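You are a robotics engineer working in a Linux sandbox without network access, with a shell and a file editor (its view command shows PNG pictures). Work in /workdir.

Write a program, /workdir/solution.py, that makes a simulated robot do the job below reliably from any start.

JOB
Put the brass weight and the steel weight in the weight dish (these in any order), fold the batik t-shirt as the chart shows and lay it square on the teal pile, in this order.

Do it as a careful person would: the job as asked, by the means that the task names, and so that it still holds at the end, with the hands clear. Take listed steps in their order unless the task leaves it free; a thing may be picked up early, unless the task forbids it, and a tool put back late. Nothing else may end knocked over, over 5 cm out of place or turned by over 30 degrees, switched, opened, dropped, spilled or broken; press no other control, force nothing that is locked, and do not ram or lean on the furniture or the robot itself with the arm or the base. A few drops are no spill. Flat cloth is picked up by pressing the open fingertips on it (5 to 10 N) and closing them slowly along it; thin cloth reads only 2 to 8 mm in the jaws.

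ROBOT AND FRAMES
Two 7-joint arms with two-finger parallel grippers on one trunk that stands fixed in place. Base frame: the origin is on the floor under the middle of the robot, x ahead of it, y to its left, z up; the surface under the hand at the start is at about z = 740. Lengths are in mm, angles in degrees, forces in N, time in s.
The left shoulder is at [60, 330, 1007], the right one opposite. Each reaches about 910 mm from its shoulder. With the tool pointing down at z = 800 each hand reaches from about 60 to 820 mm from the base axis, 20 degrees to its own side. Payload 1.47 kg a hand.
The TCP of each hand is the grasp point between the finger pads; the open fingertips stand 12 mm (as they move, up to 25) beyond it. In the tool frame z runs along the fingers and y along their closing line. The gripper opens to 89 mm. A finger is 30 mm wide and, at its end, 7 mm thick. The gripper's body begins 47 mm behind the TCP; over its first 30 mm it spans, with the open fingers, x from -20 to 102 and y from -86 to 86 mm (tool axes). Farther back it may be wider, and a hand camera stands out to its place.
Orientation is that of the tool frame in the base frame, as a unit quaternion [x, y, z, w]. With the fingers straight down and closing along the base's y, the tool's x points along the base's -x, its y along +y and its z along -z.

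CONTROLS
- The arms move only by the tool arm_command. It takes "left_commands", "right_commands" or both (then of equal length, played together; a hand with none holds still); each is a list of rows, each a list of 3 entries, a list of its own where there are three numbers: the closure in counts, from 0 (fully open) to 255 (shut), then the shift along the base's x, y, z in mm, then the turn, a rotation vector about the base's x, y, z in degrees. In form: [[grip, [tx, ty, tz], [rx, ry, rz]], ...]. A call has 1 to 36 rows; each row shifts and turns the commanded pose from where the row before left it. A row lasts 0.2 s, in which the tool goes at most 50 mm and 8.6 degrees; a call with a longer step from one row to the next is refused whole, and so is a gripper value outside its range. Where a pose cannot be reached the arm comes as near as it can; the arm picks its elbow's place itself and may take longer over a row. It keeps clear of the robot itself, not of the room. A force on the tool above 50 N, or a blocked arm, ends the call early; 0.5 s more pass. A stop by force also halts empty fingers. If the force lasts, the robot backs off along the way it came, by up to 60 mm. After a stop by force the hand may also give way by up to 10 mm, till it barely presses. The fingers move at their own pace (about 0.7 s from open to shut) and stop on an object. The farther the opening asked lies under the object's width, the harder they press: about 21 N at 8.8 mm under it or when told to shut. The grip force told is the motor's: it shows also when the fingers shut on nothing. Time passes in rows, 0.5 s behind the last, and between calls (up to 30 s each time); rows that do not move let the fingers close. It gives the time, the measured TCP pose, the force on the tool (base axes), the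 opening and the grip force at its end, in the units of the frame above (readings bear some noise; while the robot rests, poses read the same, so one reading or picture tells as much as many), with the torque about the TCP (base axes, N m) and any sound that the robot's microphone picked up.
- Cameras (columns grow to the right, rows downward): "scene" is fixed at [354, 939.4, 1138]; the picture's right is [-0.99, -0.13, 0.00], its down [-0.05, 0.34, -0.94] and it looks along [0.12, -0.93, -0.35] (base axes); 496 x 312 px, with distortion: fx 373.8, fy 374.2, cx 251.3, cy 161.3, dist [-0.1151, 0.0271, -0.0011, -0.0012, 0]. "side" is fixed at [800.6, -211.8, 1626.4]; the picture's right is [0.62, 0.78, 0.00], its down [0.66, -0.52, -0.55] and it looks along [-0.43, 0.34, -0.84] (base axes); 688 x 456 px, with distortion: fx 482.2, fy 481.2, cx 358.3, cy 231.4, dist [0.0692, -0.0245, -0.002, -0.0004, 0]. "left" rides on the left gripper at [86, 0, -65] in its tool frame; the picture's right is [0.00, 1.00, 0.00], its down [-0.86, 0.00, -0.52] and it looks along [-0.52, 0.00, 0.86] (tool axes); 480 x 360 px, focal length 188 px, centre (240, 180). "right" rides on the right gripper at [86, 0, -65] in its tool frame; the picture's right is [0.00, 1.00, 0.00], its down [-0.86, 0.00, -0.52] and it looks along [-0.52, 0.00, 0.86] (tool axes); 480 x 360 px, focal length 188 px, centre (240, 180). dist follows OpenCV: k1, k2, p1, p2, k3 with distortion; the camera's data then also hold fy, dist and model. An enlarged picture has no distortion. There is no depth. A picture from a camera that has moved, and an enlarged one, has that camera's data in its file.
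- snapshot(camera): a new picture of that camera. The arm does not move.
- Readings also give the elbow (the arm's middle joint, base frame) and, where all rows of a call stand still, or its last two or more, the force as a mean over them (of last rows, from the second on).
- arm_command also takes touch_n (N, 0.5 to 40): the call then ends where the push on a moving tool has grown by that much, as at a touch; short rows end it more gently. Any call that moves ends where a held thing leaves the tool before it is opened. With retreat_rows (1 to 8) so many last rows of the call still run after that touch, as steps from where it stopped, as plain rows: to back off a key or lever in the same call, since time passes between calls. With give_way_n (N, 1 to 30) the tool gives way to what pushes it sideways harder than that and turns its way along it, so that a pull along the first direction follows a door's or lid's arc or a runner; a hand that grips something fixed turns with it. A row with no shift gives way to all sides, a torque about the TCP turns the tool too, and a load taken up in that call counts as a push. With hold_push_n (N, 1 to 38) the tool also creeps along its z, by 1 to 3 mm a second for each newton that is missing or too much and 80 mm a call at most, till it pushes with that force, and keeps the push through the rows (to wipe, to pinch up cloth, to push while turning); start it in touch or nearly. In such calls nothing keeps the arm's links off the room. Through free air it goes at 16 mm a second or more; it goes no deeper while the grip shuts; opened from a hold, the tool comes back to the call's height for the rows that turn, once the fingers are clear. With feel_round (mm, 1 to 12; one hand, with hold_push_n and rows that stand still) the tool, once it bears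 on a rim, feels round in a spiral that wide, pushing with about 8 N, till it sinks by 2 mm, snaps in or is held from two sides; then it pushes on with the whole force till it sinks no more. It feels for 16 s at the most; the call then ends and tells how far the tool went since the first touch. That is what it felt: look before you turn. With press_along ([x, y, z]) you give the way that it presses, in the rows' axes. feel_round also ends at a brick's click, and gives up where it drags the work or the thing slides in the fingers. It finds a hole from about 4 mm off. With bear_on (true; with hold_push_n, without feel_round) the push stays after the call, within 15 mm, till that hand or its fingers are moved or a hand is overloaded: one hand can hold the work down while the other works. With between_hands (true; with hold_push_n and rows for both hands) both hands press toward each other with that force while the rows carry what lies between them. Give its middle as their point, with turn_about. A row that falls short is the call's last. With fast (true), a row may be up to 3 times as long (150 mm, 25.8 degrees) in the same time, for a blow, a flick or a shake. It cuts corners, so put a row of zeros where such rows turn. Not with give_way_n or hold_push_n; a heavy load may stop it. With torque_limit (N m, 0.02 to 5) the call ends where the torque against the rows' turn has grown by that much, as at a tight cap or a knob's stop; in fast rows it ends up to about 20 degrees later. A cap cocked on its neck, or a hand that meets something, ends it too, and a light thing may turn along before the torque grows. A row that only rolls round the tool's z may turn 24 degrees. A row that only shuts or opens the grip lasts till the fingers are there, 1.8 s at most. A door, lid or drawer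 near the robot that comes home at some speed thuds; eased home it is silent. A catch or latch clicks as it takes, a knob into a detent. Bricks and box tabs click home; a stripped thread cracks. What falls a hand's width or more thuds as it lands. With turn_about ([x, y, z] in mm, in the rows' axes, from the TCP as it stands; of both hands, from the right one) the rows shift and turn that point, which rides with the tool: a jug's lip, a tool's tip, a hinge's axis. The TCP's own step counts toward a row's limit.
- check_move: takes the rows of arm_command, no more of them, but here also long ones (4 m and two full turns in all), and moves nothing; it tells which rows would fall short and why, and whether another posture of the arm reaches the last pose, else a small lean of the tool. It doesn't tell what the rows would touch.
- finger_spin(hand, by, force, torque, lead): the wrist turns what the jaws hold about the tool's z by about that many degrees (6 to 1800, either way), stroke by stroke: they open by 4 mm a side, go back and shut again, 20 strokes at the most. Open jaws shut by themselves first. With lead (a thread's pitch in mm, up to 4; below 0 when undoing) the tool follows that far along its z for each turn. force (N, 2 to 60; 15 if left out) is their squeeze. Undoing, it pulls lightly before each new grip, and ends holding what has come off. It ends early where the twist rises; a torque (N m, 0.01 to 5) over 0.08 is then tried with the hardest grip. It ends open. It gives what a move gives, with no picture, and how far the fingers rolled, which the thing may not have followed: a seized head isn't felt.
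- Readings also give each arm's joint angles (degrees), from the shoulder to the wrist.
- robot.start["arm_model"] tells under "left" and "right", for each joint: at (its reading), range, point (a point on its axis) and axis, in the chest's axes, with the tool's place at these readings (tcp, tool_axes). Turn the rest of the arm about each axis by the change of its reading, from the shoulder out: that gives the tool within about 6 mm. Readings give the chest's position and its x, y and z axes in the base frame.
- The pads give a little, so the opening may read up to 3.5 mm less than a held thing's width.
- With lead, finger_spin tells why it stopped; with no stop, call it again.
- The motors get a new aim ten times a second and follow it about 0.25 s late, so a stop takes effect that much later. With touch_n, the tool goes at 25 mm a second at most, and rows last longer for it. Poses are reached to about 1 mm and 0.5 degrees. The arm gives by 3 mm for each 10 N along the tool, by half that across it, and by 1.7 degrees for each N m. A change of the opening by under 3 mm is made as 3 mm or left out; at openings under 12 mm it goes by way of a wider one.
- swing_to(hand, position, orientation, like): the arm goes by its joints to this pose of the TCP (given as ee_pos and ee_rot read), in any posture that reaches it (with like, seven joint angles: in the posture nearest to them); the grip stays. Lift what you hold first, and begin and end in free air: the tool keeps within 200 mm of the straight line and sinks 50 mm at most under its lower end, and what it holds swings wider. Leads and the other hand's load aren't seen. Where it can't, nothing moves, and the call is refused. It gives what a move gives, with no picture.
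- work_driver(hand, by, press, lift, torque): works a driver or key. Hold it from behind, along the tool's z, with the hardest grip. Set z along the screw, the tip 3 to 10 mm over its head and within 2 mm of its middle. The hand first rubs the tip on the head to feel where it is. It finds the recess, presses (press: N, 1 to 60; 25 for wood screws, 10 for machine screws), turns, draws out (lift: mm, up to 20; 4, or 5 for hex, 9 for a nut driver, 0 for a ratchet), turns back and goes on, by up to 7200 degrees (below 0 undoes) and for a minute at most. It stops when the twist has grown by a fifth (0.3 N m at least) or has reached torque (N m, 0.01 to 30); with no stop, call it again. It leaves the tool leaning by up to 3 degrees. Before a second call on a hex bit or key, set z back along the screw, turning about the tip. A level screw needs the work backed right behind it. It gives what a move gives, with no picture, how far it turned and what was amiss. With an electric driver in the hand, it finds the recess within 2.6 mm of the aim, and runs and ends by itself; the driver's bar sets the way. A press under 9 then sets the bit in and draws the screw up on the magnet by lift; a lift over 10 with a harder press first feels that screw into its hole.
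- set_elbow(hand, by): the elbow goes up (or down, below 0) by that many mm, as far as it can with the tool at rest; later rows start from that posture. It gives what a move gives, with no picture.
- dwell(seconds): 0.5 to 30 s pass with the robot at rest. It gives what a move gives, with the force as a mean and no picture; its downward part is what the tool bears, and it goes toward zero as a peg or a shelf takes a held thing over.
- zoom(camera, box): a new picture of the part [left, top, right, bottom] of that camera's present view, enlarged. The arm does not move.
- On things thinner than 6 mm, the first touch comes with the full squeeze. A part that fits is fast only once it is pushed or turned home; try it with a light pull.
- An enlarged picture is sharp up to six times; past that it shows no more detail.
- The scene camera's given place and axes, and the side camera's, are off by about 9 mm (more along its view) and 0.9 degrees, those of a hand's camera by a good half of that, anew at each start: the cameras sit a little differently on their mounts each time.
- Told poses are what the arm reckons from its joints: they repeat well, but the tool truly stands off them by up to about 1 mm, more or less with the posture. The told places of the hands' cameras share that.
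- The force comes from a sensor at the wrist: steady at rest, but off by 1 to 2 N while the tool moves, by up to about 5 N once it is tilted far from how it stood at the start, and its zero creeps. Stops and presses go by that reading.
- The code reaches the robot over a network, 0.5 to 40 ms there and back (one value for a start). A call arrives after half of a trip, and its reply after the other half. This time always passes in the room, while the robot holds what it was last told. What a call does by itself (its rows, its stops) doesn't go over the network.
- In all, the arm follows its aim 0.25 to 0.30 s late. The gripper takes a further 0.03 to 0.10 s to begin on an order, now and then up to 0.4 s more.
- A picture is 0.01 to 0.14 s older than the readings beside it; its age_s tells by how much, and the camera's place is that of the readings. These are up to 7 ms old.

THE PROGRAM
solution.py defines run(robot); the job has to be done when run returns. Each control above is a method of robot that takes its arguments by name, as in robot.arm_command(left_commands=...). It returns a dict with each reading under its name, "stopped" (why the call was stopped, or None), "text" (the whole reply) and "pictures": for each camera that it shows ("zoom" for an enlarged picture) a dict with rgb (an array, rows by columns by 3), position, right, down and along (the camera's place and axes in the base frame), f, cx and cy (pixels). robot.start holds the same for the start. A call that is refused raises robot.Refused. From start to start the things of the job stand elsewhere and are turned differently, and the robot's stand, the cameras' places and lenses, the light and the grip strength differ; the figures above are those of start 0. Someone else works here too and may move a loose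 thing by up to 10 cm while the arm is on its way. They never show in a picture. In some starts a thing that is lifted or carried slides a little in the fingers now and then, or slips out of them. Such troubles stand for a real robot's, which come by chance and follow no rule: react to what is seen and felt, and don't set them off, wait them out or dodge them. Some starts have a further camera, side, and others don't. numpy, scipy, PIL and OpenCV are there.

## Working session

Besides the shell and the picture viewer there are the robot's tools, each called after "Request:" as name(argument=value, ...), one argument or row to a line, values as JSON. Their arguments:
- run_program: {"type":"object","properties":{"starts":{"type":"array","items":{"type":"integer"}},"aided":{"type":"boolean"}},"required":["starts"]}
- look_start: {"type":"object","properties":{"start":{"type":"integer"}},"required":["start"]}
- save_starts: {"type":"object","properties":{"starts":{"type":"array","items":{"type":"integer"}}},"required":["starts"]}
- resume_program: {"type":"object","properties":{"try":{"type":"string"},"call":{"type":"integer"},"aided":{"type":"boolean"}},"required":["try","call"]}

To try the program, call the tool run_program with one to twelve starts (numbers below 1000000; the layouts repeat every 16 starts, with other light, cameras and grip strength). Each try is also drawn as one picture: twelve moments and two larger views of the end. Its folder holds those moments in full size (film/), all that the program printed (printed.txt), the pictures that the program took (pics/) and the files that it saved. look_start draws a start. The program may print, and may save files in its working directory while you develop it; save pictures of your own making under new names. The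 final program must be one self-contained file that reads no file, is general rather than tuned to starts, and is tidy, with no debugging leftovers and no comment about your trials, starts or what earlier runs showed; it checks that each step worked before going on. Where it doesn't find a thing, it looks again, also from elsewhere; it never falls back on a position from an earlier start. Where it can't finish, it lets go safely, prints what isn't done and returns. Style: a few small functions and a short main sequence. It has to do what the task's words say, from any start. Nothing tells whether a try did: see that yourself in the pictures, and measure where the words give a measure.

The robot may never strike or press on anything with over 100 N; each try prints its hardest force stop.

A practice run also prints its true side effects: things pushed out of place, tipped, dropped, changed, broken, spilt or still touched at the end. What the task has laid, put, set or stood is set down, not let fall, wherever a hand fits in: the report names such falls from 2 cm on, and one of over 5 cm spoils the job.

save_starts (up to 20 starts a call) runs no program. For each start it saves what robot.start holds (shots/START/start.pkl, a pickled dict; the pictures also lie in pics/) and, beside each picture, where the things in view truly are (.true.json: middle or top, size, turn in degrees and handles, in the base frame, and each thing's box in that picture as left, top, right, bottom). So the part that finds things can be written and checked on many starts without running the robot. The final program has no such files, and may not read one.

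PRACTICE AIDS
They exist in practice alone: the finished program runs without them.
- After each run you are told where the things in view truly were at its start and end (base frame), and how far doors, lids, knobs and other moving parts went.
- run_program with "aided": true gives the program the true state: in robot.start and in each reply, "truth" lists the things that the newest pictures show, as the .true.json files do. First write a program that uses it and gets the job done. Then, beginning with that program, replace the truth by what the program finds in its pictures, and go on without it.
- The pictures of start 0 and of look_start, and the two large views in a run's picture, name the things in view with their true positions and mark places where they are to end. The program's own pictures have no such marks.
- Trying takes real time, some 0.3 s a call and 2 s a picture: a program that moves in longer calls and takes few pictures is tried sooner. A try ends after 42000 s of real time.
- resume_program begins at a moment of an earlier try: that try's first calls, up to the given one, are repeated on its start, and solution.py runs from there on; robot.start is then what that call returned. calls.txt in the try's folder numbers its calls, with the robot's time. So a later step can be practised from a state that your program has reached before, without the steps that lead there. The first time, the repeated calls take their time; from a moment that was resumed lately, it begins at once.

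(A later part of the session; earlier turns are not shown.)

View /workdir/runs/002_start0/pics/001_zoom.png

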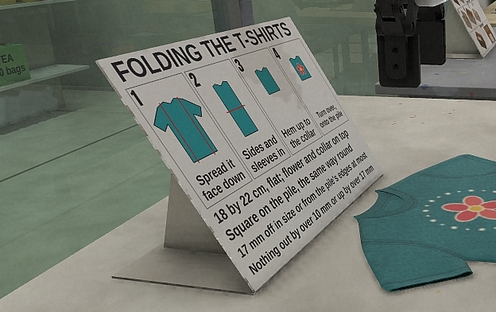

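View /workdir/runs/002_start0/pics/002_zoom.png

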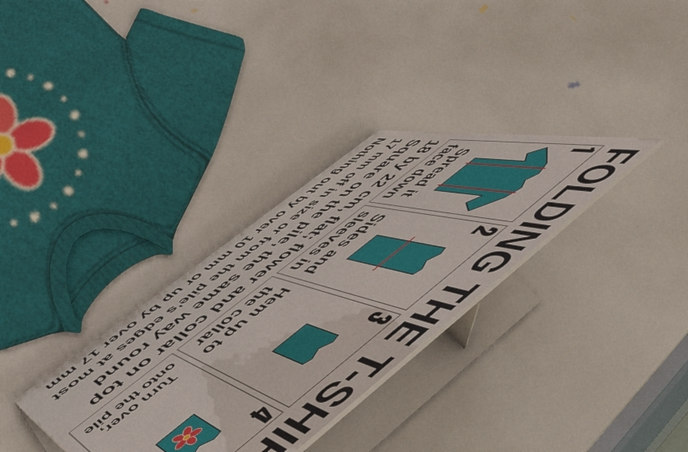

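View /workdir/runs/002_start0/pics/005_zoom.png

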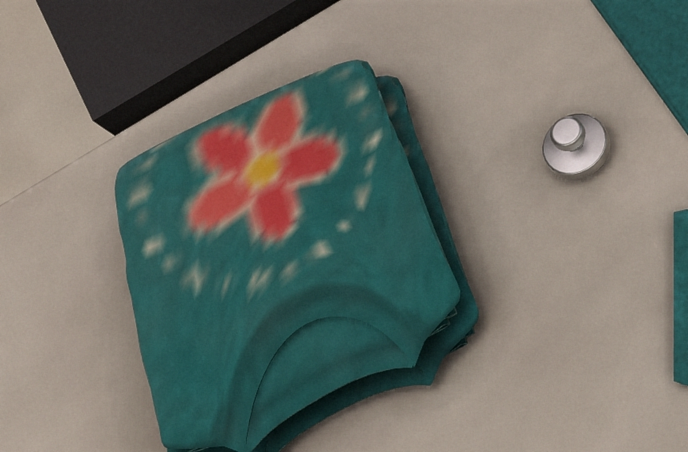

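View /workdir/runs/002_start0/film.png

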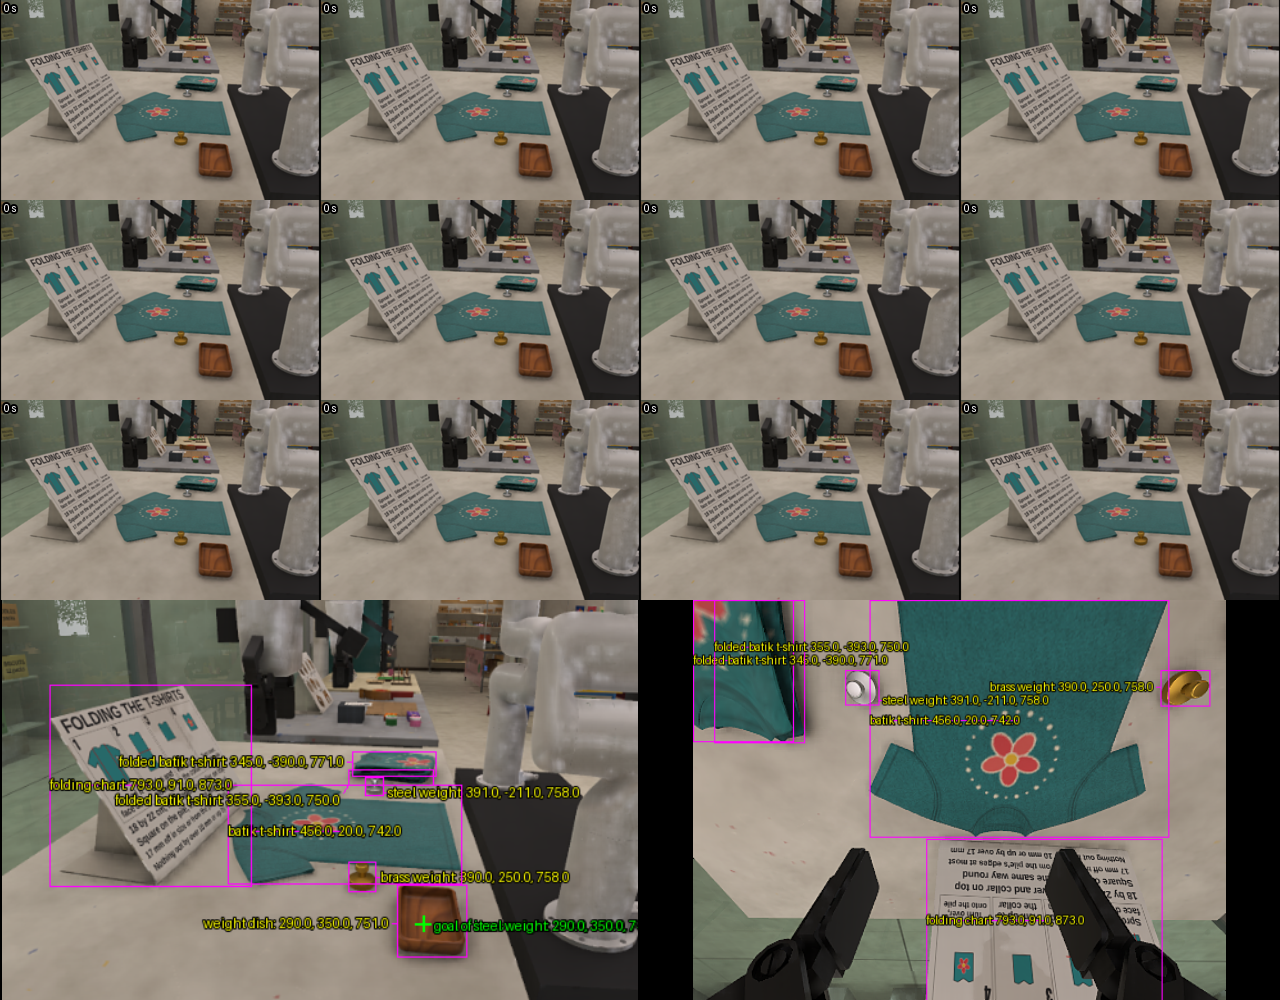

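```bash
cd /workdir; cat > /tmp/sum.py <<'EOF'
import pickle, json, glob, numpy as np, cv2
ims={'side':[], 'scene':[], 'left':[], 'right':[]}
for s in range(16):
    st=pickle.load(open(f'shots/{s}/start.pkl','rb'))
    things={}
    for f in glob.glob(f'shots/{s}/pics/*.true.json'):
        for t in json.load(open(f))['things']:
            key=(t['name'],tuple(t.get('centre',t.get('top'))))
            things[key]=t
    print('---',s, list(st['pictures']), st['left_ee_pos'], st['right_ee_pos'], st['chest position'], st['left_ee_rot'], st['right_ee_rot'])
    for k,t in sorted(things.items()):
        print('   ',{a:b for a,b in t.items() if a not in('box','corners','tilt')})
    for c in ims:
        if c in st['pictures']:
            im=st['pictures'][c]['rgb'][:,:,::-1].copy()
        else: im=np.zeros((300,400,3),np.uint8)
        im=cv2.resize(im,(480,330))
        cv2.putText(im,str(s),(5,25),0,0.9,(0,255,255),2)
        ims[c].append(im)
for c in ims:
    cv2.imwrite(f'/workdir/pics/all_{c}.png',np.vstack([np.hstack(ims[c][i*4:i*4+4]) for i in range(4)]))
EOF
python3 /tmp/sum.py
```

```text
--- 0 ['scene', 'right', 'left', 'side'] [491.8, 389.1, 1031.6] [457.9, -66.4, 1028.4] [-0.1, 0.0, 1006.9] [0.0, 1.0, 0.0, 0.0] [-0.001, 1.0, 0.0, 0.0]
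    {'name': 'batik t-shirt', 'centre': [456.0, 20.0, 742.0], 'top_z': 747.0, 'own_corners': [[224.0, 187.0, 742.0], [225.0, -146.0, 744.0], [571.0, -232.0, 743.0], [571.0, 273.0, 743.0]], 'lies_open': 1.0, 'neck': [659.0, 20.0, 742.0]}
    {'name': 'brass weight', 'centre': [390.0, 250.0, 758.0], 'size': [44.0, 44.0, 36.0], 'yaw': -77.0, 'foot_top_z': [740.0, 776.0]}
    {'name': 'folded batik t-shirt', 'centre': [345.0, -390.0, 771.0], 'size': [189.0, 229.0, 21.0], 'yaw': -100.0, 'foot_top_z': [761.0, 782.0]}
    {'name': 'folded batik t-shirt', 'centre': [355.0, -393.0, 750.0], 'size': [189.0, 229.0, 21.0], 'yaw': -103.0, 'foot_top_z': [738.0, 762.0]}
    {'name': 'folding chart', 'centre': [793.0, 91.0, 873.0], 'size': [420.0, 193.0, 265.0], 'yaw': -94.0, 'foot_top_z': [740.0, 1005.0]}
    {'name': 'steel weight', 'centre': [391.0, -211.0, 758.0], 'size': [44.0, 44.0, 36.0], 'yaw': -109.0, 'foot_top_z': [740.0, 776.0]}
    {'name': 'weight dish', 'top': [290.0, 350.0, 745.0], 'size': [124.0, 70.0], 'yaw': -90.0}
    {'name': 'weight dish', 'centre': [290.0, 350.0, 751.0], 'size': [140.0, 85.0, 22.0], 'yaw': -90.0, 'foot_top_z': [740.0, 762.0]}
--- 1 ['scene', 'right', 'left', 'side'] [456.8, 73.3, 1017.1] [493.3, -363.0, 998.5] [-0.0, 0.0, 1007.0] [0.0, 1.0, 0.0, 0.0] [0.002, 1.0, 0.0, -0.001]
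    {'name': 'batik t-shirt', 'centre': [556.0, -130.0, 742.0], 'top_z': 747.0, 'own_corners': [[324.0, 37.0, 742.0], [325.0, -296.0, 742.0], [671.0, -382.0, 743.0], [671.0, 123.0, 743.0]], 'lies_open': 1.0, 'neck': [759.0, -130.0, 742.0]}
    {'name': 'brass weight', 'centre': [386.0, -13.0, 760.0], 'size': [44.0, 44.0, 36.0], 'yaw': -96.0, 'foot_top_z': [742.0, 778.0]}
    {'name': 'folded batik t-shirt', 'centre': [514.0, -592.0, 771.0], 'size': [189.0, 229.0, 21.0], 'yaw': -76.0, 'foot_top_z': [761.0, 782.0]}
    {'name': 'folded batik t-shirt', 'centre': [524.0, -579.0, 750.0], 'size': [189.0, 229.0, 21.0], 'yaw': -79.0, 'foot_top_z': [738.0, 762.0]}
    {'name': 'steel weight', 'centre': [491.0, -357.0, 758.0], 'size': [44.0, 44.0, 36.0], 'yaw': -71.0, 'foot_top_z': [740.0, 776.0]}
    {'name': 'weight dish', 'top': [390.0, 200.0, 745.0], 'size': [124.0, 70.0], 'yaw': -90.0}
    {'name': 'weight dish', 'centre': [390.0, 200.0, 751.0], 'size': [140.0, 85.0, 22.0], 'yaw': -90.0, 'foot_top_z': [740.0, 762.0]}
--- 2 ['scene', 'right', 'left', 'side'] [460.6, 45.0, 1011.2] [464.7, -330.1, 1059.6] [-0.1, -0.1, 1006.9] [0.0, 1.0, 0.0, 0.0] [0.0, 1.0, 0.0, 0.0]
    {'name': 'batik t-shirt', 'centre': [456.0, -130.0, 742.0], 'top_z': 747.0, 'own_corners': [[224.0, 36.0, 742.0], [225.0, -296.0, 742.0], [571.0, -382.0, 743.0], [571.0, 122.0, 743.0]], 'lies_open': 1.0, 'neck': [659.0, -130.0, 742.0]}
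    {'name': 'brass weight', 'centre': [275.0, -15.0, 760.0], 'size': [44.0, 44.0, 36.0], 'yaw': -94.0, 'foot_top_z': [742.0, 778.0]}
    {'name': 'folded batik t-shirt', 'centre': [446.0, -546.0, 771.0], 'size': [189.0, 229.0, 21.0], 'yaw': -108.0, 'foot_top_z': [761.0, 782.0]}
    {'name': 'folded batik t-shirt', 'centre': [455.0, -544.0, 750.0], 'size': [189.0, 229.0, 21.0], 'yaw': -111.0, 'foot_top_z': [738.0, 762.0]}
    {'name': 'folding chart', 'centre': [807.0, -55.0, 873.0], 'size': [420.0, 193.0, 265.0], 'yaw': -84.0, 'foot_top_z': [740.0, 1005.0]}
    {'name': 'steel weight', 'centre': [392.0, -367.0, 758.0], 'size': [44.0, 44.0, 36.0], 'yaw': -105.0, 'foot_top_z': [740.0, 776.0]}
    {'name': 'weight dish', 'top': [290.0, 200.0, 745.0], 'size': [124.0, 70.0], 'yaw': -90.0}
    {'name': 'weight dish', 'centre': [290.0, 200.0, 751.0], 'size': [140.0, 85.0, 22.0], 'yaw': -90.0, 'foot_top_z': [740.0, 762.0]}
--- 3 ['scene', 'right', 'left', 'side'] [474.8, 358.1, 1069.8] [459.5, -58.6, 1005.0] [-0.2, 0.0, 1007.0] [0.0, 1.0, 0.001, 0.0] [0.001, 1.0, 0.0, -0.001]
    {'name': 'batik t-shirt', 'centre': [456.0, 20.0, 742.0], 'top_z': 747.0, 'own_corners': [[224.0, 187.0, 742.0], [225.0, -146.0, 742.0], [571.0, -232.0, 743.0], [571.0, 273.0, 743.0]], 'lies_open': 1.0, 'neck': [659.0, 20.0, 742.0]}
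    {'name': 'brass weight', 'centre': [279.0, 132.0, 760.0], 'size': [44.0, 44.0, 36.0], 'yaw': -89.0, 'foot_top_z': [742.0, 778.0]}
    {'name': 'folded batik t-shirt', 'centre': [471.0, -434.0, 771.0], 'size': [189.0, 229.0, 21.0], 'yaw': -115.0, 'foot_top_z': [761.0, 782.0]}
    {'name': 'folding chart', 'centre': [784.0, 94.0, 873.0], 'size': [420.0, 193.0, 265.0], 'yaw': -92.0, 'foot_top_z': [740.0, 1005.0]}
    {'name': 'steel weight', 'centre': [313.0, -195.0, 758.0], 'size': [44.0, 44.0, 36.0], 'yaw': -89.0, 'foot_top_z': [740.0, 776.0]}
    {'name': 'weight dish', 'top': [290.0, 350.0, 745.0], 'size': [124.0, 70.0], 'yaw': -90.0}
    {'name': 'weight dish', 'centre': [290.0, 350.0, 751.0], 'size': [140.0, 85.0, 22.0], 'yaw': -90.0, 'foot_top_z': [740.0, 762.0]}
--- 4 ['scene', 'right', 'left', 'side'] [387.6, 54.0, 1056.7] [473.4, -364.3, 1071.6] [-0.0, 0.0, 1006.9] [0.0, 1.0, -0.001, 0.0] [0.0, 1.0, 0.0, -0.001]
    {'name': 'batik t-shirt', 'centre': [456.0, -130.0, 742.0], 'top_z': 747.0, 'own_corners': [[224.0, 36.0, 742.0], [225.0, -296.0, 744.0], [571.0, -382.0, 743.0], [571.0, 122.0, 743.0]], 'lies_open': 1.0, 'neck': [659.0, -130.0, 742.0]}
    {'name': 'brass weight', 'centre': [280.0, -10.0, 760.0], 'size': [44.0, 44.0, 36.0], 'yaw': -90.0, 'foot_top_z': [742.0, 778.0]}
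    {'name': 'folded batik t-shirt', 'centre': [358.0, -591.0, 771.0], 'size': [189.0, 229.0, 21.0], 'yaw': -113.0, 'foot_top_z': [761.0, 782.0]}
    {'name': 'folded batik t-shirt', 'centre': [367.0, -586.0, 750.0], 'size': [189.0, 229.0, 21.0], 'yaw': -116.0, 'foot_top_z': [738.0, 762.0]}
    {'name': 'steel weight', 'centre': [385.0, -378.0, 758.0], 'size': [44.0, 44.0, 36.0], 'yaw': -92.0, 'foot_top_z': [740.0, 776.0]}
    {'name': 'weight dish', 'top': [290.0, 200.0, 745.0], 'size': [124.0, 70.0], 'yaw': -90.0}
    {'name': 'weight dish', 'centre': [290.0, 200.0, 751.0], 'size': [140.0, 85.0, 22.0], 'yaw': -90.0, 'foot_top_z': [740.0, 762.0]}
--- 5 ['scene', 'right', 'left', 'side'] [413.3, 207.4, 1082.2] [446.7, -120.1, 1042.4] [0.1, 0.1, 1007.2] [0.001, 1.0, 0.0, 0.0] [-0.001, 1.0, 0.0, 0.001]
    {'name': 'batik t-shirt', 'centre': [456.0, -30.0, 742.0], 'top_z': 747.0, 'own_corners': [[225.0, 136.0, 742.0], [225.0, -196.0, 742.0], [571.0, -282.0, 743.0], [571.0, 222.0, 743.0]], 'lies_open': 1.0, 'neck': [659.0, -30.0, 742.0]}
    {'name': 'brass weight', 'centre': [399.0, 202.0, 758.0], 'size': [44.0, 44.0, 36.0], 'yaw': -124.0, 'foot_top_z': [740.0, 776.0]}
    {'name': 'folded batik t-shirt', 'centre': [414.0, -432.0, 771.0], 'size': [189.0, 229.0, 21.0], 'yaw': -68.0, 'foot_top_z': [761.0, 782.0]}
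    {'name': 'folded batik t-shirt', 'centre': [422.0, -424.0, 750.0], 'size': [189.0, 229.0, 21.0], 'yaw': -70.0, 'foot_top_z': [738.0, 762.0]}
    {'name': 'folding chart', 'centre': [825.0, -131.0, 873.0], 'size': [420.0, 193.0, 265.0], 'yaw': -102.0, 'foot_top_z': [740.0, 1005.0]}
    {'name': 'steel weight', 'centre': [332.0, -250.0, 758.0], 'size': [44.0, 44.0, 36.0], 'yaw': -97.0, 'foot_top_z': [740.0, 776.0]}
    {'name': 'weight dish', 'top': [290.0, 300.0, 745.0], 'size': [124.0, 70.0], 'yaw': -90.0}
    {'name': 'weight dish', 'centre': [290.0, 300.0, 751.0], 'size': [140.0, 85.0, 22.0], 'yaw': -90.0, 'foot_top_z': [740.0, 762.0]}
--- 6 ['scene', 'right', 'left', 'side'] [470.6, 266.6, 1002.8] [438.8, -146.2, 987.2] [-0.0, -0.2, 1007.2] [-0.001, 1.0, 0.0, 0.001] [-0.001, 1.0, 0.0, 0.0]
    {'name': 'batik t-shirt', 'centre': [606.0, -30.0, 742.0], 'top_z': 747.0, 'own_corners': [[375.0, 137.0, 742.0], [375.0, -196.0, 742.0], [721.0, -282.0, 743.0], [721.0, 223.0, 743.0]], 'lies_open': 1.0, 'neck': [809.0, -30.0, 742.0]}
    {'name': 'brass weight', 'centre': [469.0, 188.0, 758.0], 'size': [44.0, 44.0, 36.0], 'yaw': -91.0, 'foot_top_z': [740.0, 776.0]}
    {'name': 'folded batik t-shirt', 'centre': [537.0, -445.0, 771.0], 'size': [189.0, 229.0, 21.0], 'yaw': -73.0, 'foot_top_z': [761.0, 782.0]}
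    {'name': 'folded batik t-shirt', 'centre': [546.0, -434.0, 750.0], 'size': [189.0, 229.0, 21.0], 'yaw': -75.0, 'foot_top_z': [738.0, 762.0]}
    {'name': 'steel weight', 'centre': [449.0, -236.0, 758.0], 'size': [44.0, 44.0, 36.0], 'yaw': -62.0, 'foot_top_z': [740.0, 776.0]}
    {'name': 'weight dish', 'top': [440.0, 300.0, 745.0], 'size': [124.0, 70.0], 'yaw': -90.0}
    {'name': 'weight dish', 'centre': [440.0, 300.0, 751.0], 'size': [140.0, 85.0, 22.0], 'yaw': -90.0, 'foot_top_z': [740.0, 762.0]}
--- 7 ['scene', 'right', 'left', 'side'] [424.5, 184.0, 1072.4] [441.1, -139.6, 1033.9] [0.1, -0.2, 1007.1] [0.0, 1.0, 0.0, 0.0] [0.0, 1.0, 0.0, 0.0]
    {'name': 'batik t-shirt', 'centre': [506.0, -30.0, 742.0], 'top_z': 747.0, 'own_corners': [[274.0, 137.0, 742.0], [275.0, -196.0, 742.0], [621.0, -282.0, 743.0], [621.0, 223.0, 743.0]], 'lies_open': 1.0, 'neck': [709.0, -30.0, 742.0]}
    {'name': 'brass weight', 'centre': [331.0, 90.0, 760.0], 'size': [44.0, 44.0, 36.0], 'yaw': -105.0, 'foot_top_z': [742.0, 778.0]}
    {'name': 'folded batik t-shirt', 'centre': [468.0, -449.0, 771.0], 'size': [189.0, 229.0, 21.0], 'yaw': -65.0, 'foot_top_z': [761.0, 782.0]}
    {'name': 'folded batik t-shirt', 'centre': [475.0, -444.0, 750.0], 'size': [189.0, 229.0, 21.0], 'yaw': -67.0, 'foot_top_z': [738.0, 762.0]}
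    {'name': 'steel weight', 'centre': [354.0, -227.0, 758.0], 'size': [44.0, 44.0, 36.0], 'yaw': -81.0, 'foot_top_z': [740.0, 776.0]}
    {'name': 'weight dish', 'top': [340.0, 300.0, 745.0], 'size': [124.0, 70.0], 'yaw': -90.0}
    {'name': 'weight dish', 'centre': [340.0, 300.0, 751.0], 'size': [140.0, 85.0, 22.0], 'yaw': -90.0, 'foot_top_z': [740.0, 762.0]}
--- 8 ['scene', 'right', 'left', 'side'] [401.8, 229.5, 1082.1] [453.3, -93.7, 1037.2] [0.1, -0.0, 1007.0] [0.0, 1.0, 0.0, 0.001] [0.0, 1.0, 0.0, 0.0]
    {'name': 'batik t-shirt', 'centre': [506.0, -30.0, 742.0], 'top_z': 747.0, 'own_corners': [[275.0, 136.0, 742.0], [275.0, -196.0, 743.0], [621.0, -282.0, 743.0], [621.0, 222.0, 743.0]], 'lies_open': 1.0, 'neck': [709.0, -30.0, 742.0]}
    {'name': 'brass weight', 'centre': [391.0, 174.0, 758.0], 'size': [44.0, 44.0, 36.0], 'yaw': -78.0, 'foot_top_z': [740.0, 776.0]}
    {'name': 'folded batik t-shirt', 'centre': [432.0, -450.0, 771.0], 'size': [189.0, 229.0, 21.0], 'yaw': -80.0, 'foot_top_z': [761.0, 782.0]}
    {'name': 'steel weight', 'centre': [328.0, -143.0, 760.0], 'size': [44.0, 44.0, 36.0], 'yaw': -83.0, 'foot_top_z': [742.0, 778.0]}
    {'name': 'weight dish', 'top': [340.0, 300.0, 745.0], 'size': [124.0, 70.0], 'yaw': -90.0}
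    {'name': 'weight dish', 'centre': [340.0, 300.0, 751.0], 'size': [140.0, 85.0, 22.0], 'yaw': -90.0, 'foot_top_z': [740.0, 762.0]}
--- 9 ['scene', 'right', 'left', 'side'] [437.7, 150.1, 991.0] [414.3, -206.1, 1038.3] [-0.1, -0.1, 1007.0] [0.0, 1.0, 0.0, 0.0] [0.0, 1.0, 0.0, 0.0]
    {'name': 'batik t-shirt', 'centre': [506.0, -80.0, 742.0], 'top_z': 747.0, 'own_corners': [[275.0, 87.0, 742.0], [275.0, -246.0, 742.0], [621.0, -332.0, 743.0], [621.0, 173.0, 743.0]], 'lies_open': 1.0, 'neck': [709.0, -80.0, 742.0]}
    {'name': 'brass weight', 'centre': [441.0, 124.0, 758.0], 'size': [44.0, 44.0, 36.0], 'yaw': -69.0, 'foot_top_z': [740.0, 776.0]}
    {'name': 'folded batik t-shirt', 'centre': [479.0, -557.0, 771.0], 'size': [189.0, 229.0, 21.0], 'yaw': -82.0, 'foot_top_z': [761.0, 782.0]}
    {'name': 'steel weight', 'centre': [372.0, -291.0, 758.0], 'size': [44.0, 44.0, 36.0], 'yaw': -81.0, 'foot_top_z': [740.0, 776.0]}
    {'name': 'weight dish', 'top': [340.0, 250.0, 745.0], 'size': [124.0, 70.0], 'yaw': -90.0}
    {'name': 'weight dish', 'centre': [340.0, 250.0, 751.0], 'size': [140.0, 85.0, 22.0], 'yaw': -90.0, 'foot_top_z': [740.0, 762.0]}
--- 10 ['scene', 'right', 'left', 'side'] [578.5, 280.3, 1004.0] [376.3, -108.2, 1077.0] [0.0, -0.0, 1006.9] [0.0, 1.0, 0.0, 0.001] [0.0, 1.0, 0.0, 0.0]
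    {'name': 'batik t-shirt', 'centre': [556.0, -30.0, 742.0], 'top_z': 747.0, 'own_corners': [[325.0, 137.0, 742.0], [325.0, -196.0, 743.0], [671.0, -282.0, 743.0], [671.0, 223.0, 743.0]], 'lies_open': 1.0, 'neck': [759.0, -30.0, 742.0]}
    {'name': 'brass weight', 'centre': [488.0, 170.0, 758.0], 'size': [44.0, 44.0, 36.0], 'yaw': -114.0, 'foot_top_z': [740.0, 776.0]}
    {'name': 'folded batik t-shirt', 'centre': [473.0, -402.0, 771.0], 'size': [189.0, 229.0, 21.0], 'yaw': -78.0, 'foot_top_z': [761.0, 782.0]}
    {'name': 'folded batik t-shirt', 'centre': [483.0, -389.0, 750.0], 'size': [189.0, 229.0, 21.0], 'yaw': -80.0, 'foot_top_z': [738.0, 762.0]}
    {'name': 'steel weight', 'centre': [380.0, -150.0, 760.0], 'size': [44.0, 44.0, 36.0], 'yaw': -90.0, 'foot_top_z': [742.0, 778.0]}
    {'name': 'weight dish', 'top': [390.0, 300.0, 745.0], 'size': [124.0, 70.0], 'yaw': -90.0}
    {'name': 'weight dish', 'centre': [390.0, 300.0, 751.0], 'size': [140.0, 85.0, 22.0], 'yaw': -90.0, 'foot_top_z': [740.0, 762.0]}
--- 11 ['scene', 'right', 'left', 'side'] [444.9, 127.3, 979.4] [595.4, -249.3, 973.9] [0.1, -0.0, 1007.1] [0.0, 1.0, 0.0, 0.0] [-0.001, 1.0, 0.0, 0.0]
    {'name': 'batik t-shirt', 'centre': [506.0, -80.0, 742.0], 'top_z': 747.0, 'own_corners': [[274.0, 87.0, 742.0], [275.0, -246.0, 742.0], [621.0, -332.0, 743.0], [621.0, 173.0, 743.0]], 'lies_open': 1.0, 'neck': [709.0, -80.0, 742.0]}
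    {'name': 'brass weight', 'centre': [330.0, 40.0, 760.0], 'size': [44.0, 44.0, 36.0], 'yaw': -90.0, 'foot_top_z': [742.0, 778.0]}
    {'name': 'folded batik t-shirt', 'centre': [487.0, -479.0, 771.0], 'size': [189.0, 229.0, 21.0], 'yaw': -103.0, 'foot_top_z': [761.0, 782.0]}
    {'name': 'folded batik t-shirt', 'centre': [496.0, -480.0, 750.0], 'size': [189.0, 229.0, 21.0], 'yaw': -106.0, 'foot_top_z': [738.0, 762.0]}
    {'name': 'folding chart', 'centre': [889.0, -51.0, 873.0], 'size': [420.0, 193.0, 265.0], 'yaw': -94.0, 'foot_top_z': [740.0, 1005.0]}
    {'name': 'steel weight', 'centre': [405.0, -305.0, 758.0], 'size': [44.0, 44.0, 36.0], 'yaw': -93.0, 'foot_top_z': [740.0, 776.0]}
    {'name': 'weight dish', 'top': [340.0, 250.0, 745.0], 'size': [124.0, 70.0], 'yaw': -90.0}
    {'name': 'weight dish', 'centre': [340.0, 250.0, 751.0], 'size': [140.0, 85.0, 22.0], 'yaw': -90.0, 'foot_top_z': [740.0, 762.0]}
--- 12 ['scene', 'right', 'left', 'side'] [448.6, 111.7, 1004.6] [424.7, -184.8, 1041.3] [-0.0, -0.0, 1007.1] [0.0, 1.0, 0.0, 0.0] [0.001, 1.0, -0.001, 0.0]
    {'name': 'batik t-shirt', 'centre': [556.0, -130.0, 742.0], 'top_z': 747.0, 'own_corners': [[325.0, 37.0, 742.0], [325.0, -296.0, 743.0], [671.0, -382.0, 743.0], [671.0, 123.0, 743.0]], 'lies_open': 1.0, 'neck': [759.0, -130.0, 742.0]}
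    {'name': 'brass weight', 'centre': [387.0, 69.0, 758.0], 'size': [44.0, 44.0, 36.0], 'yaw': -106.0, 'foot_top_z': [740.0, 776.0]}
    {'name': 'steel weight', 'centre': [384.0, -251.0, 760.0], 'size': [44.0, 44.0, 36.0], 'yaw': -85.0, 'foot_top_z': [742.0, 778.0]}
    {'name': 'weight dish', 'top': [390.0, 200.0, 745.0], 'size': [124.0, 70.0], 'yaw': -90.0}
    {'name': 'weight dish', 'centre': [390.0, 200.0, 751.0], 'size': [140.0, 85.0, 22.0], 'yaw': -90.0, 'foot_top_z': [740.0, 762.0]}
--- 13 ['scene', 'right', 'left', 'side'] [510.8, 188.9, 983.4] [423.3, -187.0, 1044.2] [-0.0, -0.1, 1007.0] [-0.001, 1.0, 0.0, 0.0] [0.0, 1.0, 0.0, 0.001]
    {'name': 'batik t-shirt', 'centre': [556.0, -80.0, 742.0], 'top_z': 747.0, 'own_corners': [[325.0, 87.0, 742.0], [325.0, -246.0, 743.0], [671.0, -332.0, 743.0], [671.0, 173.0, 743.0]], 'lies_open': 1.0, 'neck': [759.0, -80.0, 742.0]}
    {'name': 'brass weight', 'centre': [446.0, 135.0, 758.0], 'size': [44.0, 44.0, 36.0], 'yaw': -84.0, 'foot_top_z': [740.0, 776.0]}
    {'name': 'steel weight', 'centre': [381.0, -200.0, 760.0], 'size': [44.0, 44.0, 36.0], 'yaw': -81.0, 'foot_top_z': [742.0, 778.0]}
    {'name': 'weight dish', 'top': [390.0, 250.0, 745.0], 'size': [124.0, 70.0], 'yaw': -90.0}
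    {'name': 'weight dish', 'centre': [390.0, 250.0, 751.0], 'size': [140.0, 85.0, 22.0], 'yaw': -90.0, 'foot_top_z': [740.0, 762.0]}
--- 14 ['scene', 'right', 'left', 'side'] [384.6, 257.1, 1082.3] [387.4, -58.4, 1067.1] [-0.2, 0.0, 1006.8] [0.0, 1.0, 0.0, 0.0] [0.0, 1.0, 0.0, 0.0]
    {'name': 'batik t-shirt', 'centre': [456.0, -30.0, 742.0], 'top_z': 747.0, 'own_corners': [[225.0, 136.0, 742.0], [225.0, -196.0, 743.0], [571.0, -282.0, 743.0], [571.0, 222.0, 743.0]], 'lies_open': 1.0, 'neck': [659.0, -30.0, 742.0]}
    {'name': 'brass weight', 'centre': [381.0, 196.0, 758.0], 'size': [44.0, 44.0, 36.0], 'yaw': -74.0, 'foot_top_z': [740.0, 776.0]}
    {'name': 'steel weight', 'centre': [280.0, -150.0, 760.0], 'size': [44.0, 44.0, 36.0], 'yaw': -90.0, 'foot_top_z': [742.0, 778.0]}
    {'name': 'weight dish', 'top': [290.0, 300.0, 745.0], 'size': [124.0, 70.0], 'yaw': -90.0}
    {'name': 'weight dish', 'centre': [290.0, 300.0, 751.0], 'size': [140.0, 85.0, 22.0], 'yaw': -90.0, 'foot_top_z': [740.0, 762.0]}
--- 15 ['scene', 'right', 'left', 'side'] [472.2, 285.8, 1003.2] [445.9, -122.7, 993.2] [-0.0, 0.0, 1007.1] [-0.001, 1.0, 0.001, 0.0] [-0.001, 1.0, -0.001, 0.0]
    {'name': 'batik t-shirt', 'centre': [556.0, 20.0, 742.0], 'top_z': 747.0, 'own_corners': [[325.0, 186.0, 742.0], [325.0, -146.0, 742.0], [671.0, -232.0, 743.0], [671.0, 272.0, 743.0]], 'lies_open': 1.0, 'neck': [759.0, 20.0, 742.0]}
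    {'name': 'brass weight', 'centre': [483.0, 265.0, 758.0], 'size': [44.0, 44.0, 36.0], 'yaw': -111.0, 'foot_top_z': [740.0, 776.0]}
    {'name': 'folded batik t-shirt', 'centre': [550.0, -401.0, 771.0], 'size': [189.0, 229.0, 21.0], 'yaw': -68.0, 'foot_top_z': [761.0, 782.0]}
    {'name': 'folded batik t-shirt', 'centre': [558.0, -394.0, 750.0], 'size': [189.0, 229.0, 21.0], 'yaw': -70.0, 'foot_top_z': [738.0, 762.0]}
    {'name': 'steel weight', 'centre': [428.0, -196.0, 758.0], 'size': [44.0, 44.0, 36.0], 'yaw': -64.0, 'foot_top_z': [740.0, 776.0]}
    {'name': 'weight dish', 'top': [390.0, 350.0, 745.0], 'size': [124.0, 70.0], 'yaw': -90.0}
    {'name': 'weight dish', 'centre': [390.0, 350.0, 751.0], 'size': [140.0, 85.0, 22.0], 'yaw': -90.0, 'foot_top_z': [740.0, 762.0]}
```

View /workdir/pics/all_side.png

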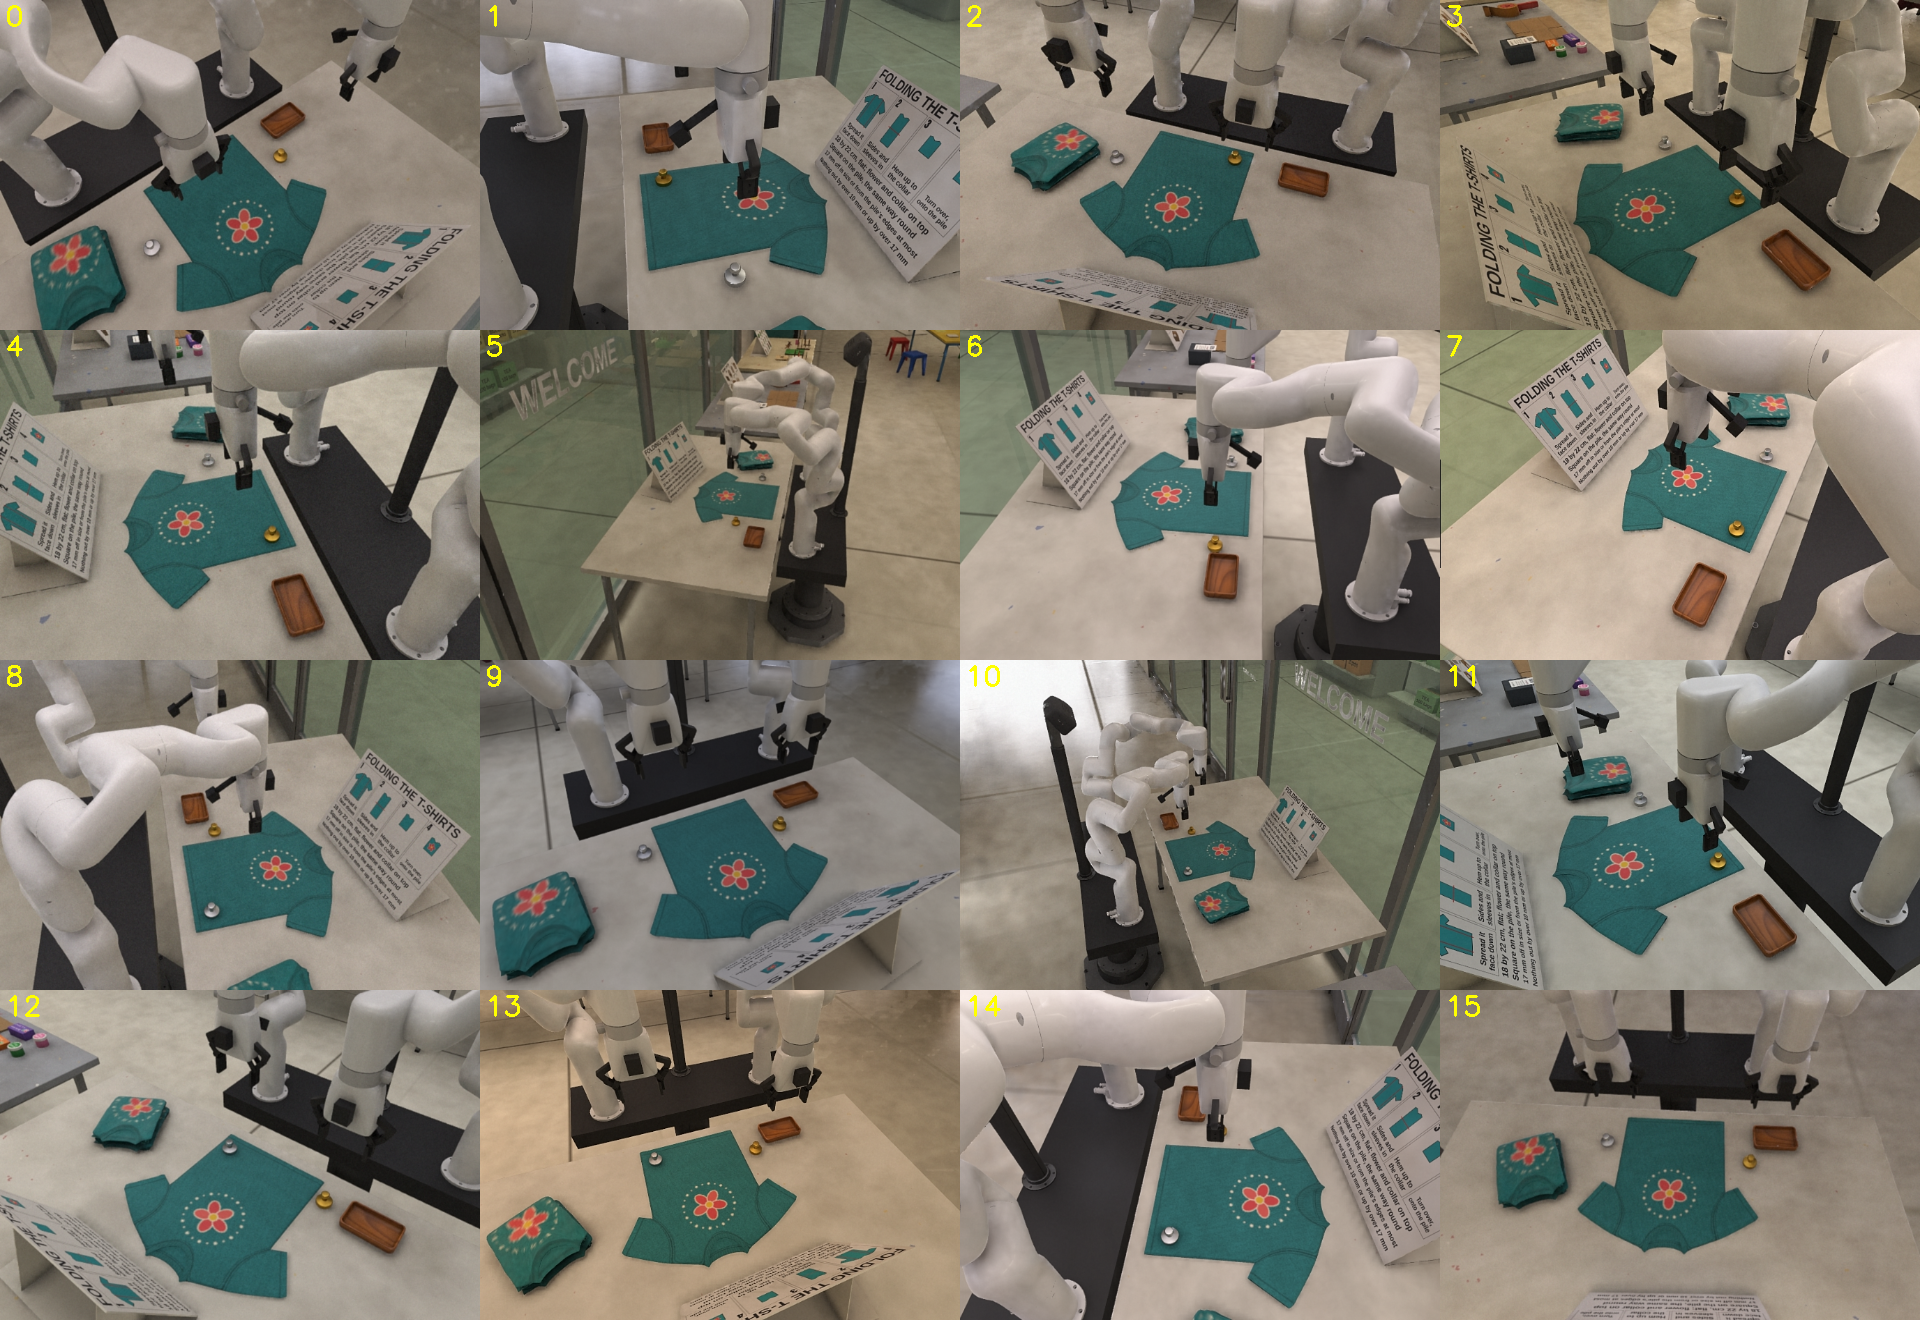

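View /workdir/pics/all_scene.png

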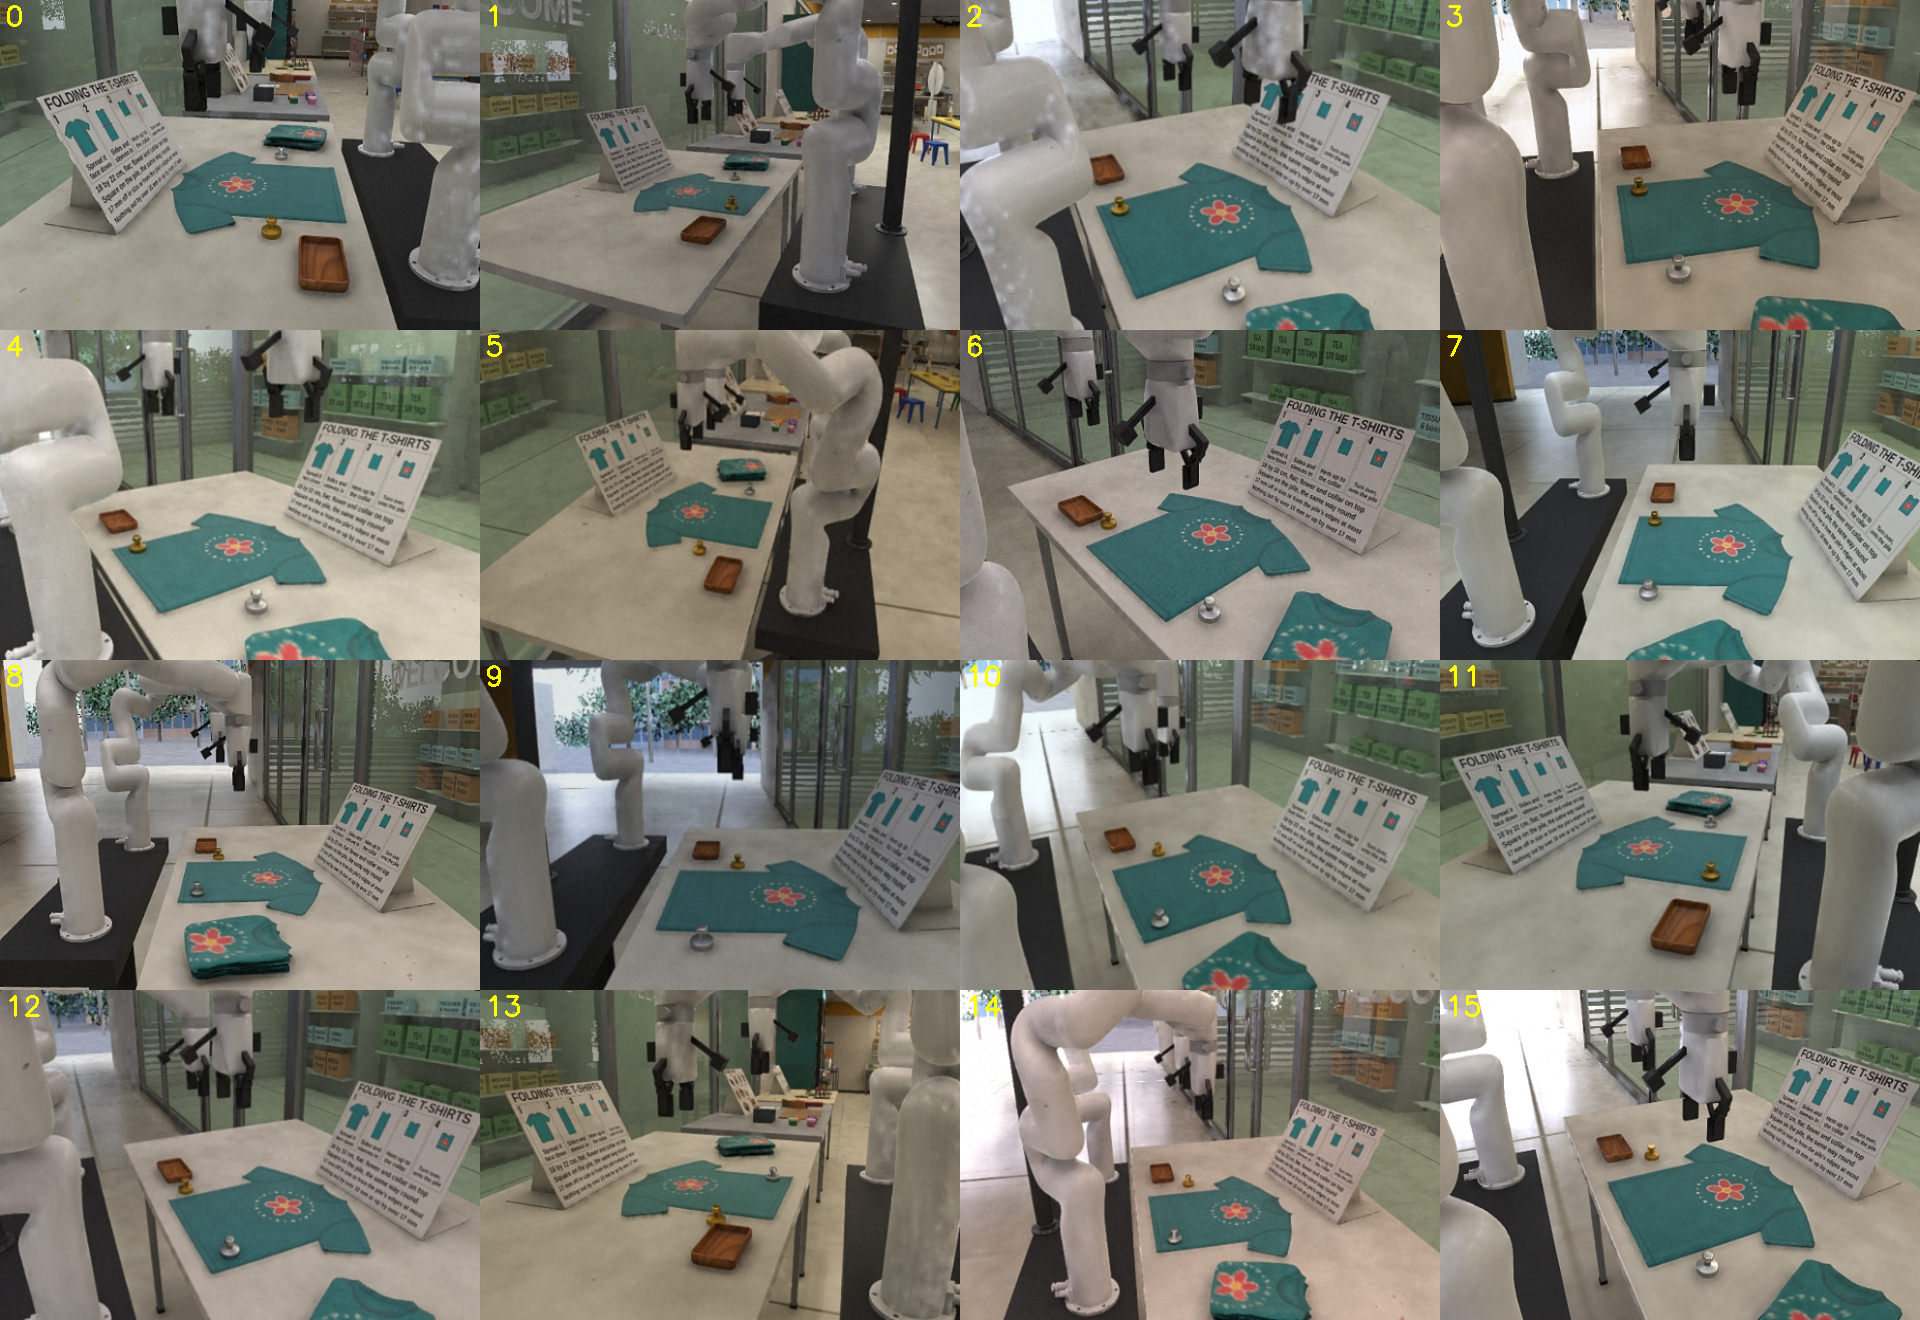

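```bash
cd /workdir; mkdir -p dev; cat > dev/lib.py <<'EOF'
import time, pickle, os
import numpy as np, cv2
from scipy.spatial.transform import Rotation as Rot
np.set_printoptions(precision=1, suppress=True, linewidth=200)
DOWN = Rot.from_quat([0,1,0,0])
HANDS=('left','right')
def ori(yaw=0, lean=0, toward=None):
    """fingers down, turned by yaw; the fingers lean by `lean` toward the compass direction `toward`"""
    r = Rot.from_euler('z', yaw, degrees=True)*DOWN
    if lean:
        t=np.radians(yaw if toward is None else toward)
        r = Rot.from_rotvec(np.radians(lean)*np.array([np.sin(t),-np.cos(t),0]))*r
    return r
class Bot:
    def __init__(s, robot):
        s.r=robot; s.last=robot.start; s.grip={h:(0 if robot.start[h+'_opening']>85 else 255) for h in HANDS}; s.t0=time.time(); s.n=0
    def pos(s,h): return np.array(s.last[h+'_ee_pos'],float)
    def rot(s,h): return Rot.from_quat(s.last[h+'_ee_rot'])
    def note(s,tag):
        r=s.last
        print(f"[{tag}] t={r['time']:.1f} real={time.time()-s.t0:.0f} stop={r.get('stopped')}", *[f"| {h[0]} {s.pos(h)} F{np.array(r[h+'_force'])} o={r[h+'_opening']}" for h in HANDS], flush=True)
    def cmd(s, tag='', **kw):
        s.last=s.r.arm_command(**kw); s.note(tag); return s.last
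    def path(s, paths, speed=40, turn=8, tag='', grip=None, **kw):
        """paths: hand -> list of (pos, rot)"""
        if grip: s.grip.update(grip)
        cur={h:(s.pos(h),s.rot(h)) for h in paths}
        rows={h:[] for h in paths}
        for i in range(len(next(iter(paths.values())))):
            d={}
            for h in paths:
                p,r=paths[h][i][:2]; r=cur[h][1] if r is None else r
                d[h]=(np.array(p,float)-cur[h][0], (r*cur[h][1].inv()).as_rotvec(degrees=True)); cur[h]=(np.array(p,float),r)
            n=max(1,max(int(np.ceil(max(np.linalg.norm(a)/speed,np.linalg.norm(b)/turn))) for a,b in d.values()))
            for h in paths: rows[h]+= [[int(s.grip[h]),(d[h][0]/n).tolist(),(d[h][1]/n).tolist()]]*n
        N=len(next(iter(rows.values())))
        for k in range(0,N,36):
            r=s.cmd(tag,**{h+'_commands':rows[h][k:k+36] for h in rows},**kw)
            if r['stopped']: break
        return r
    def go(s, speed=40, tag='', grip=None, opts={}, **t):
        return s.path({h:[v] for h,v in t.items()},speed=speed,tag=tag,grip=grip,**opts)
    def snap(s,cam): return s.r.snapshot(camera=cam)['pictures'][cam]
def truth(r,name,key='centre'):
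    return [t for t in r['truth'] if t['name']==name and key in t][0]
EOF
cat > solution.py <<'EOF'
import sys; sys.path.insert(0,'/workdir/dev')
from lib import *
def run(robot):
    b=Bot(robot)
    r=b.go(left=([500,380,800],ori()))
    print(r['text']); print(r['pictures'].keys(), r.keys())
    for g in (0,60,120,160,190,220,240,255):
        b.go(left=([500,380,772],ori()),grip={'left':g})
        b.cmd('g',left_commands=[[g,[0,0,0],[0,0,0]]])
        r=b.go(left=([500,380,740],ori()),speed=2,opts=dict(touch_n=3),tag=f'touch {g}')
    print(r['text'])
    b.go(left=([500,380,900],ori()),grip={'left':0})
    print(robot.check_move(left_commands=[[0,[400,0,-100],[0,0,0]]]))
EOF
```

```text
(no output)
```

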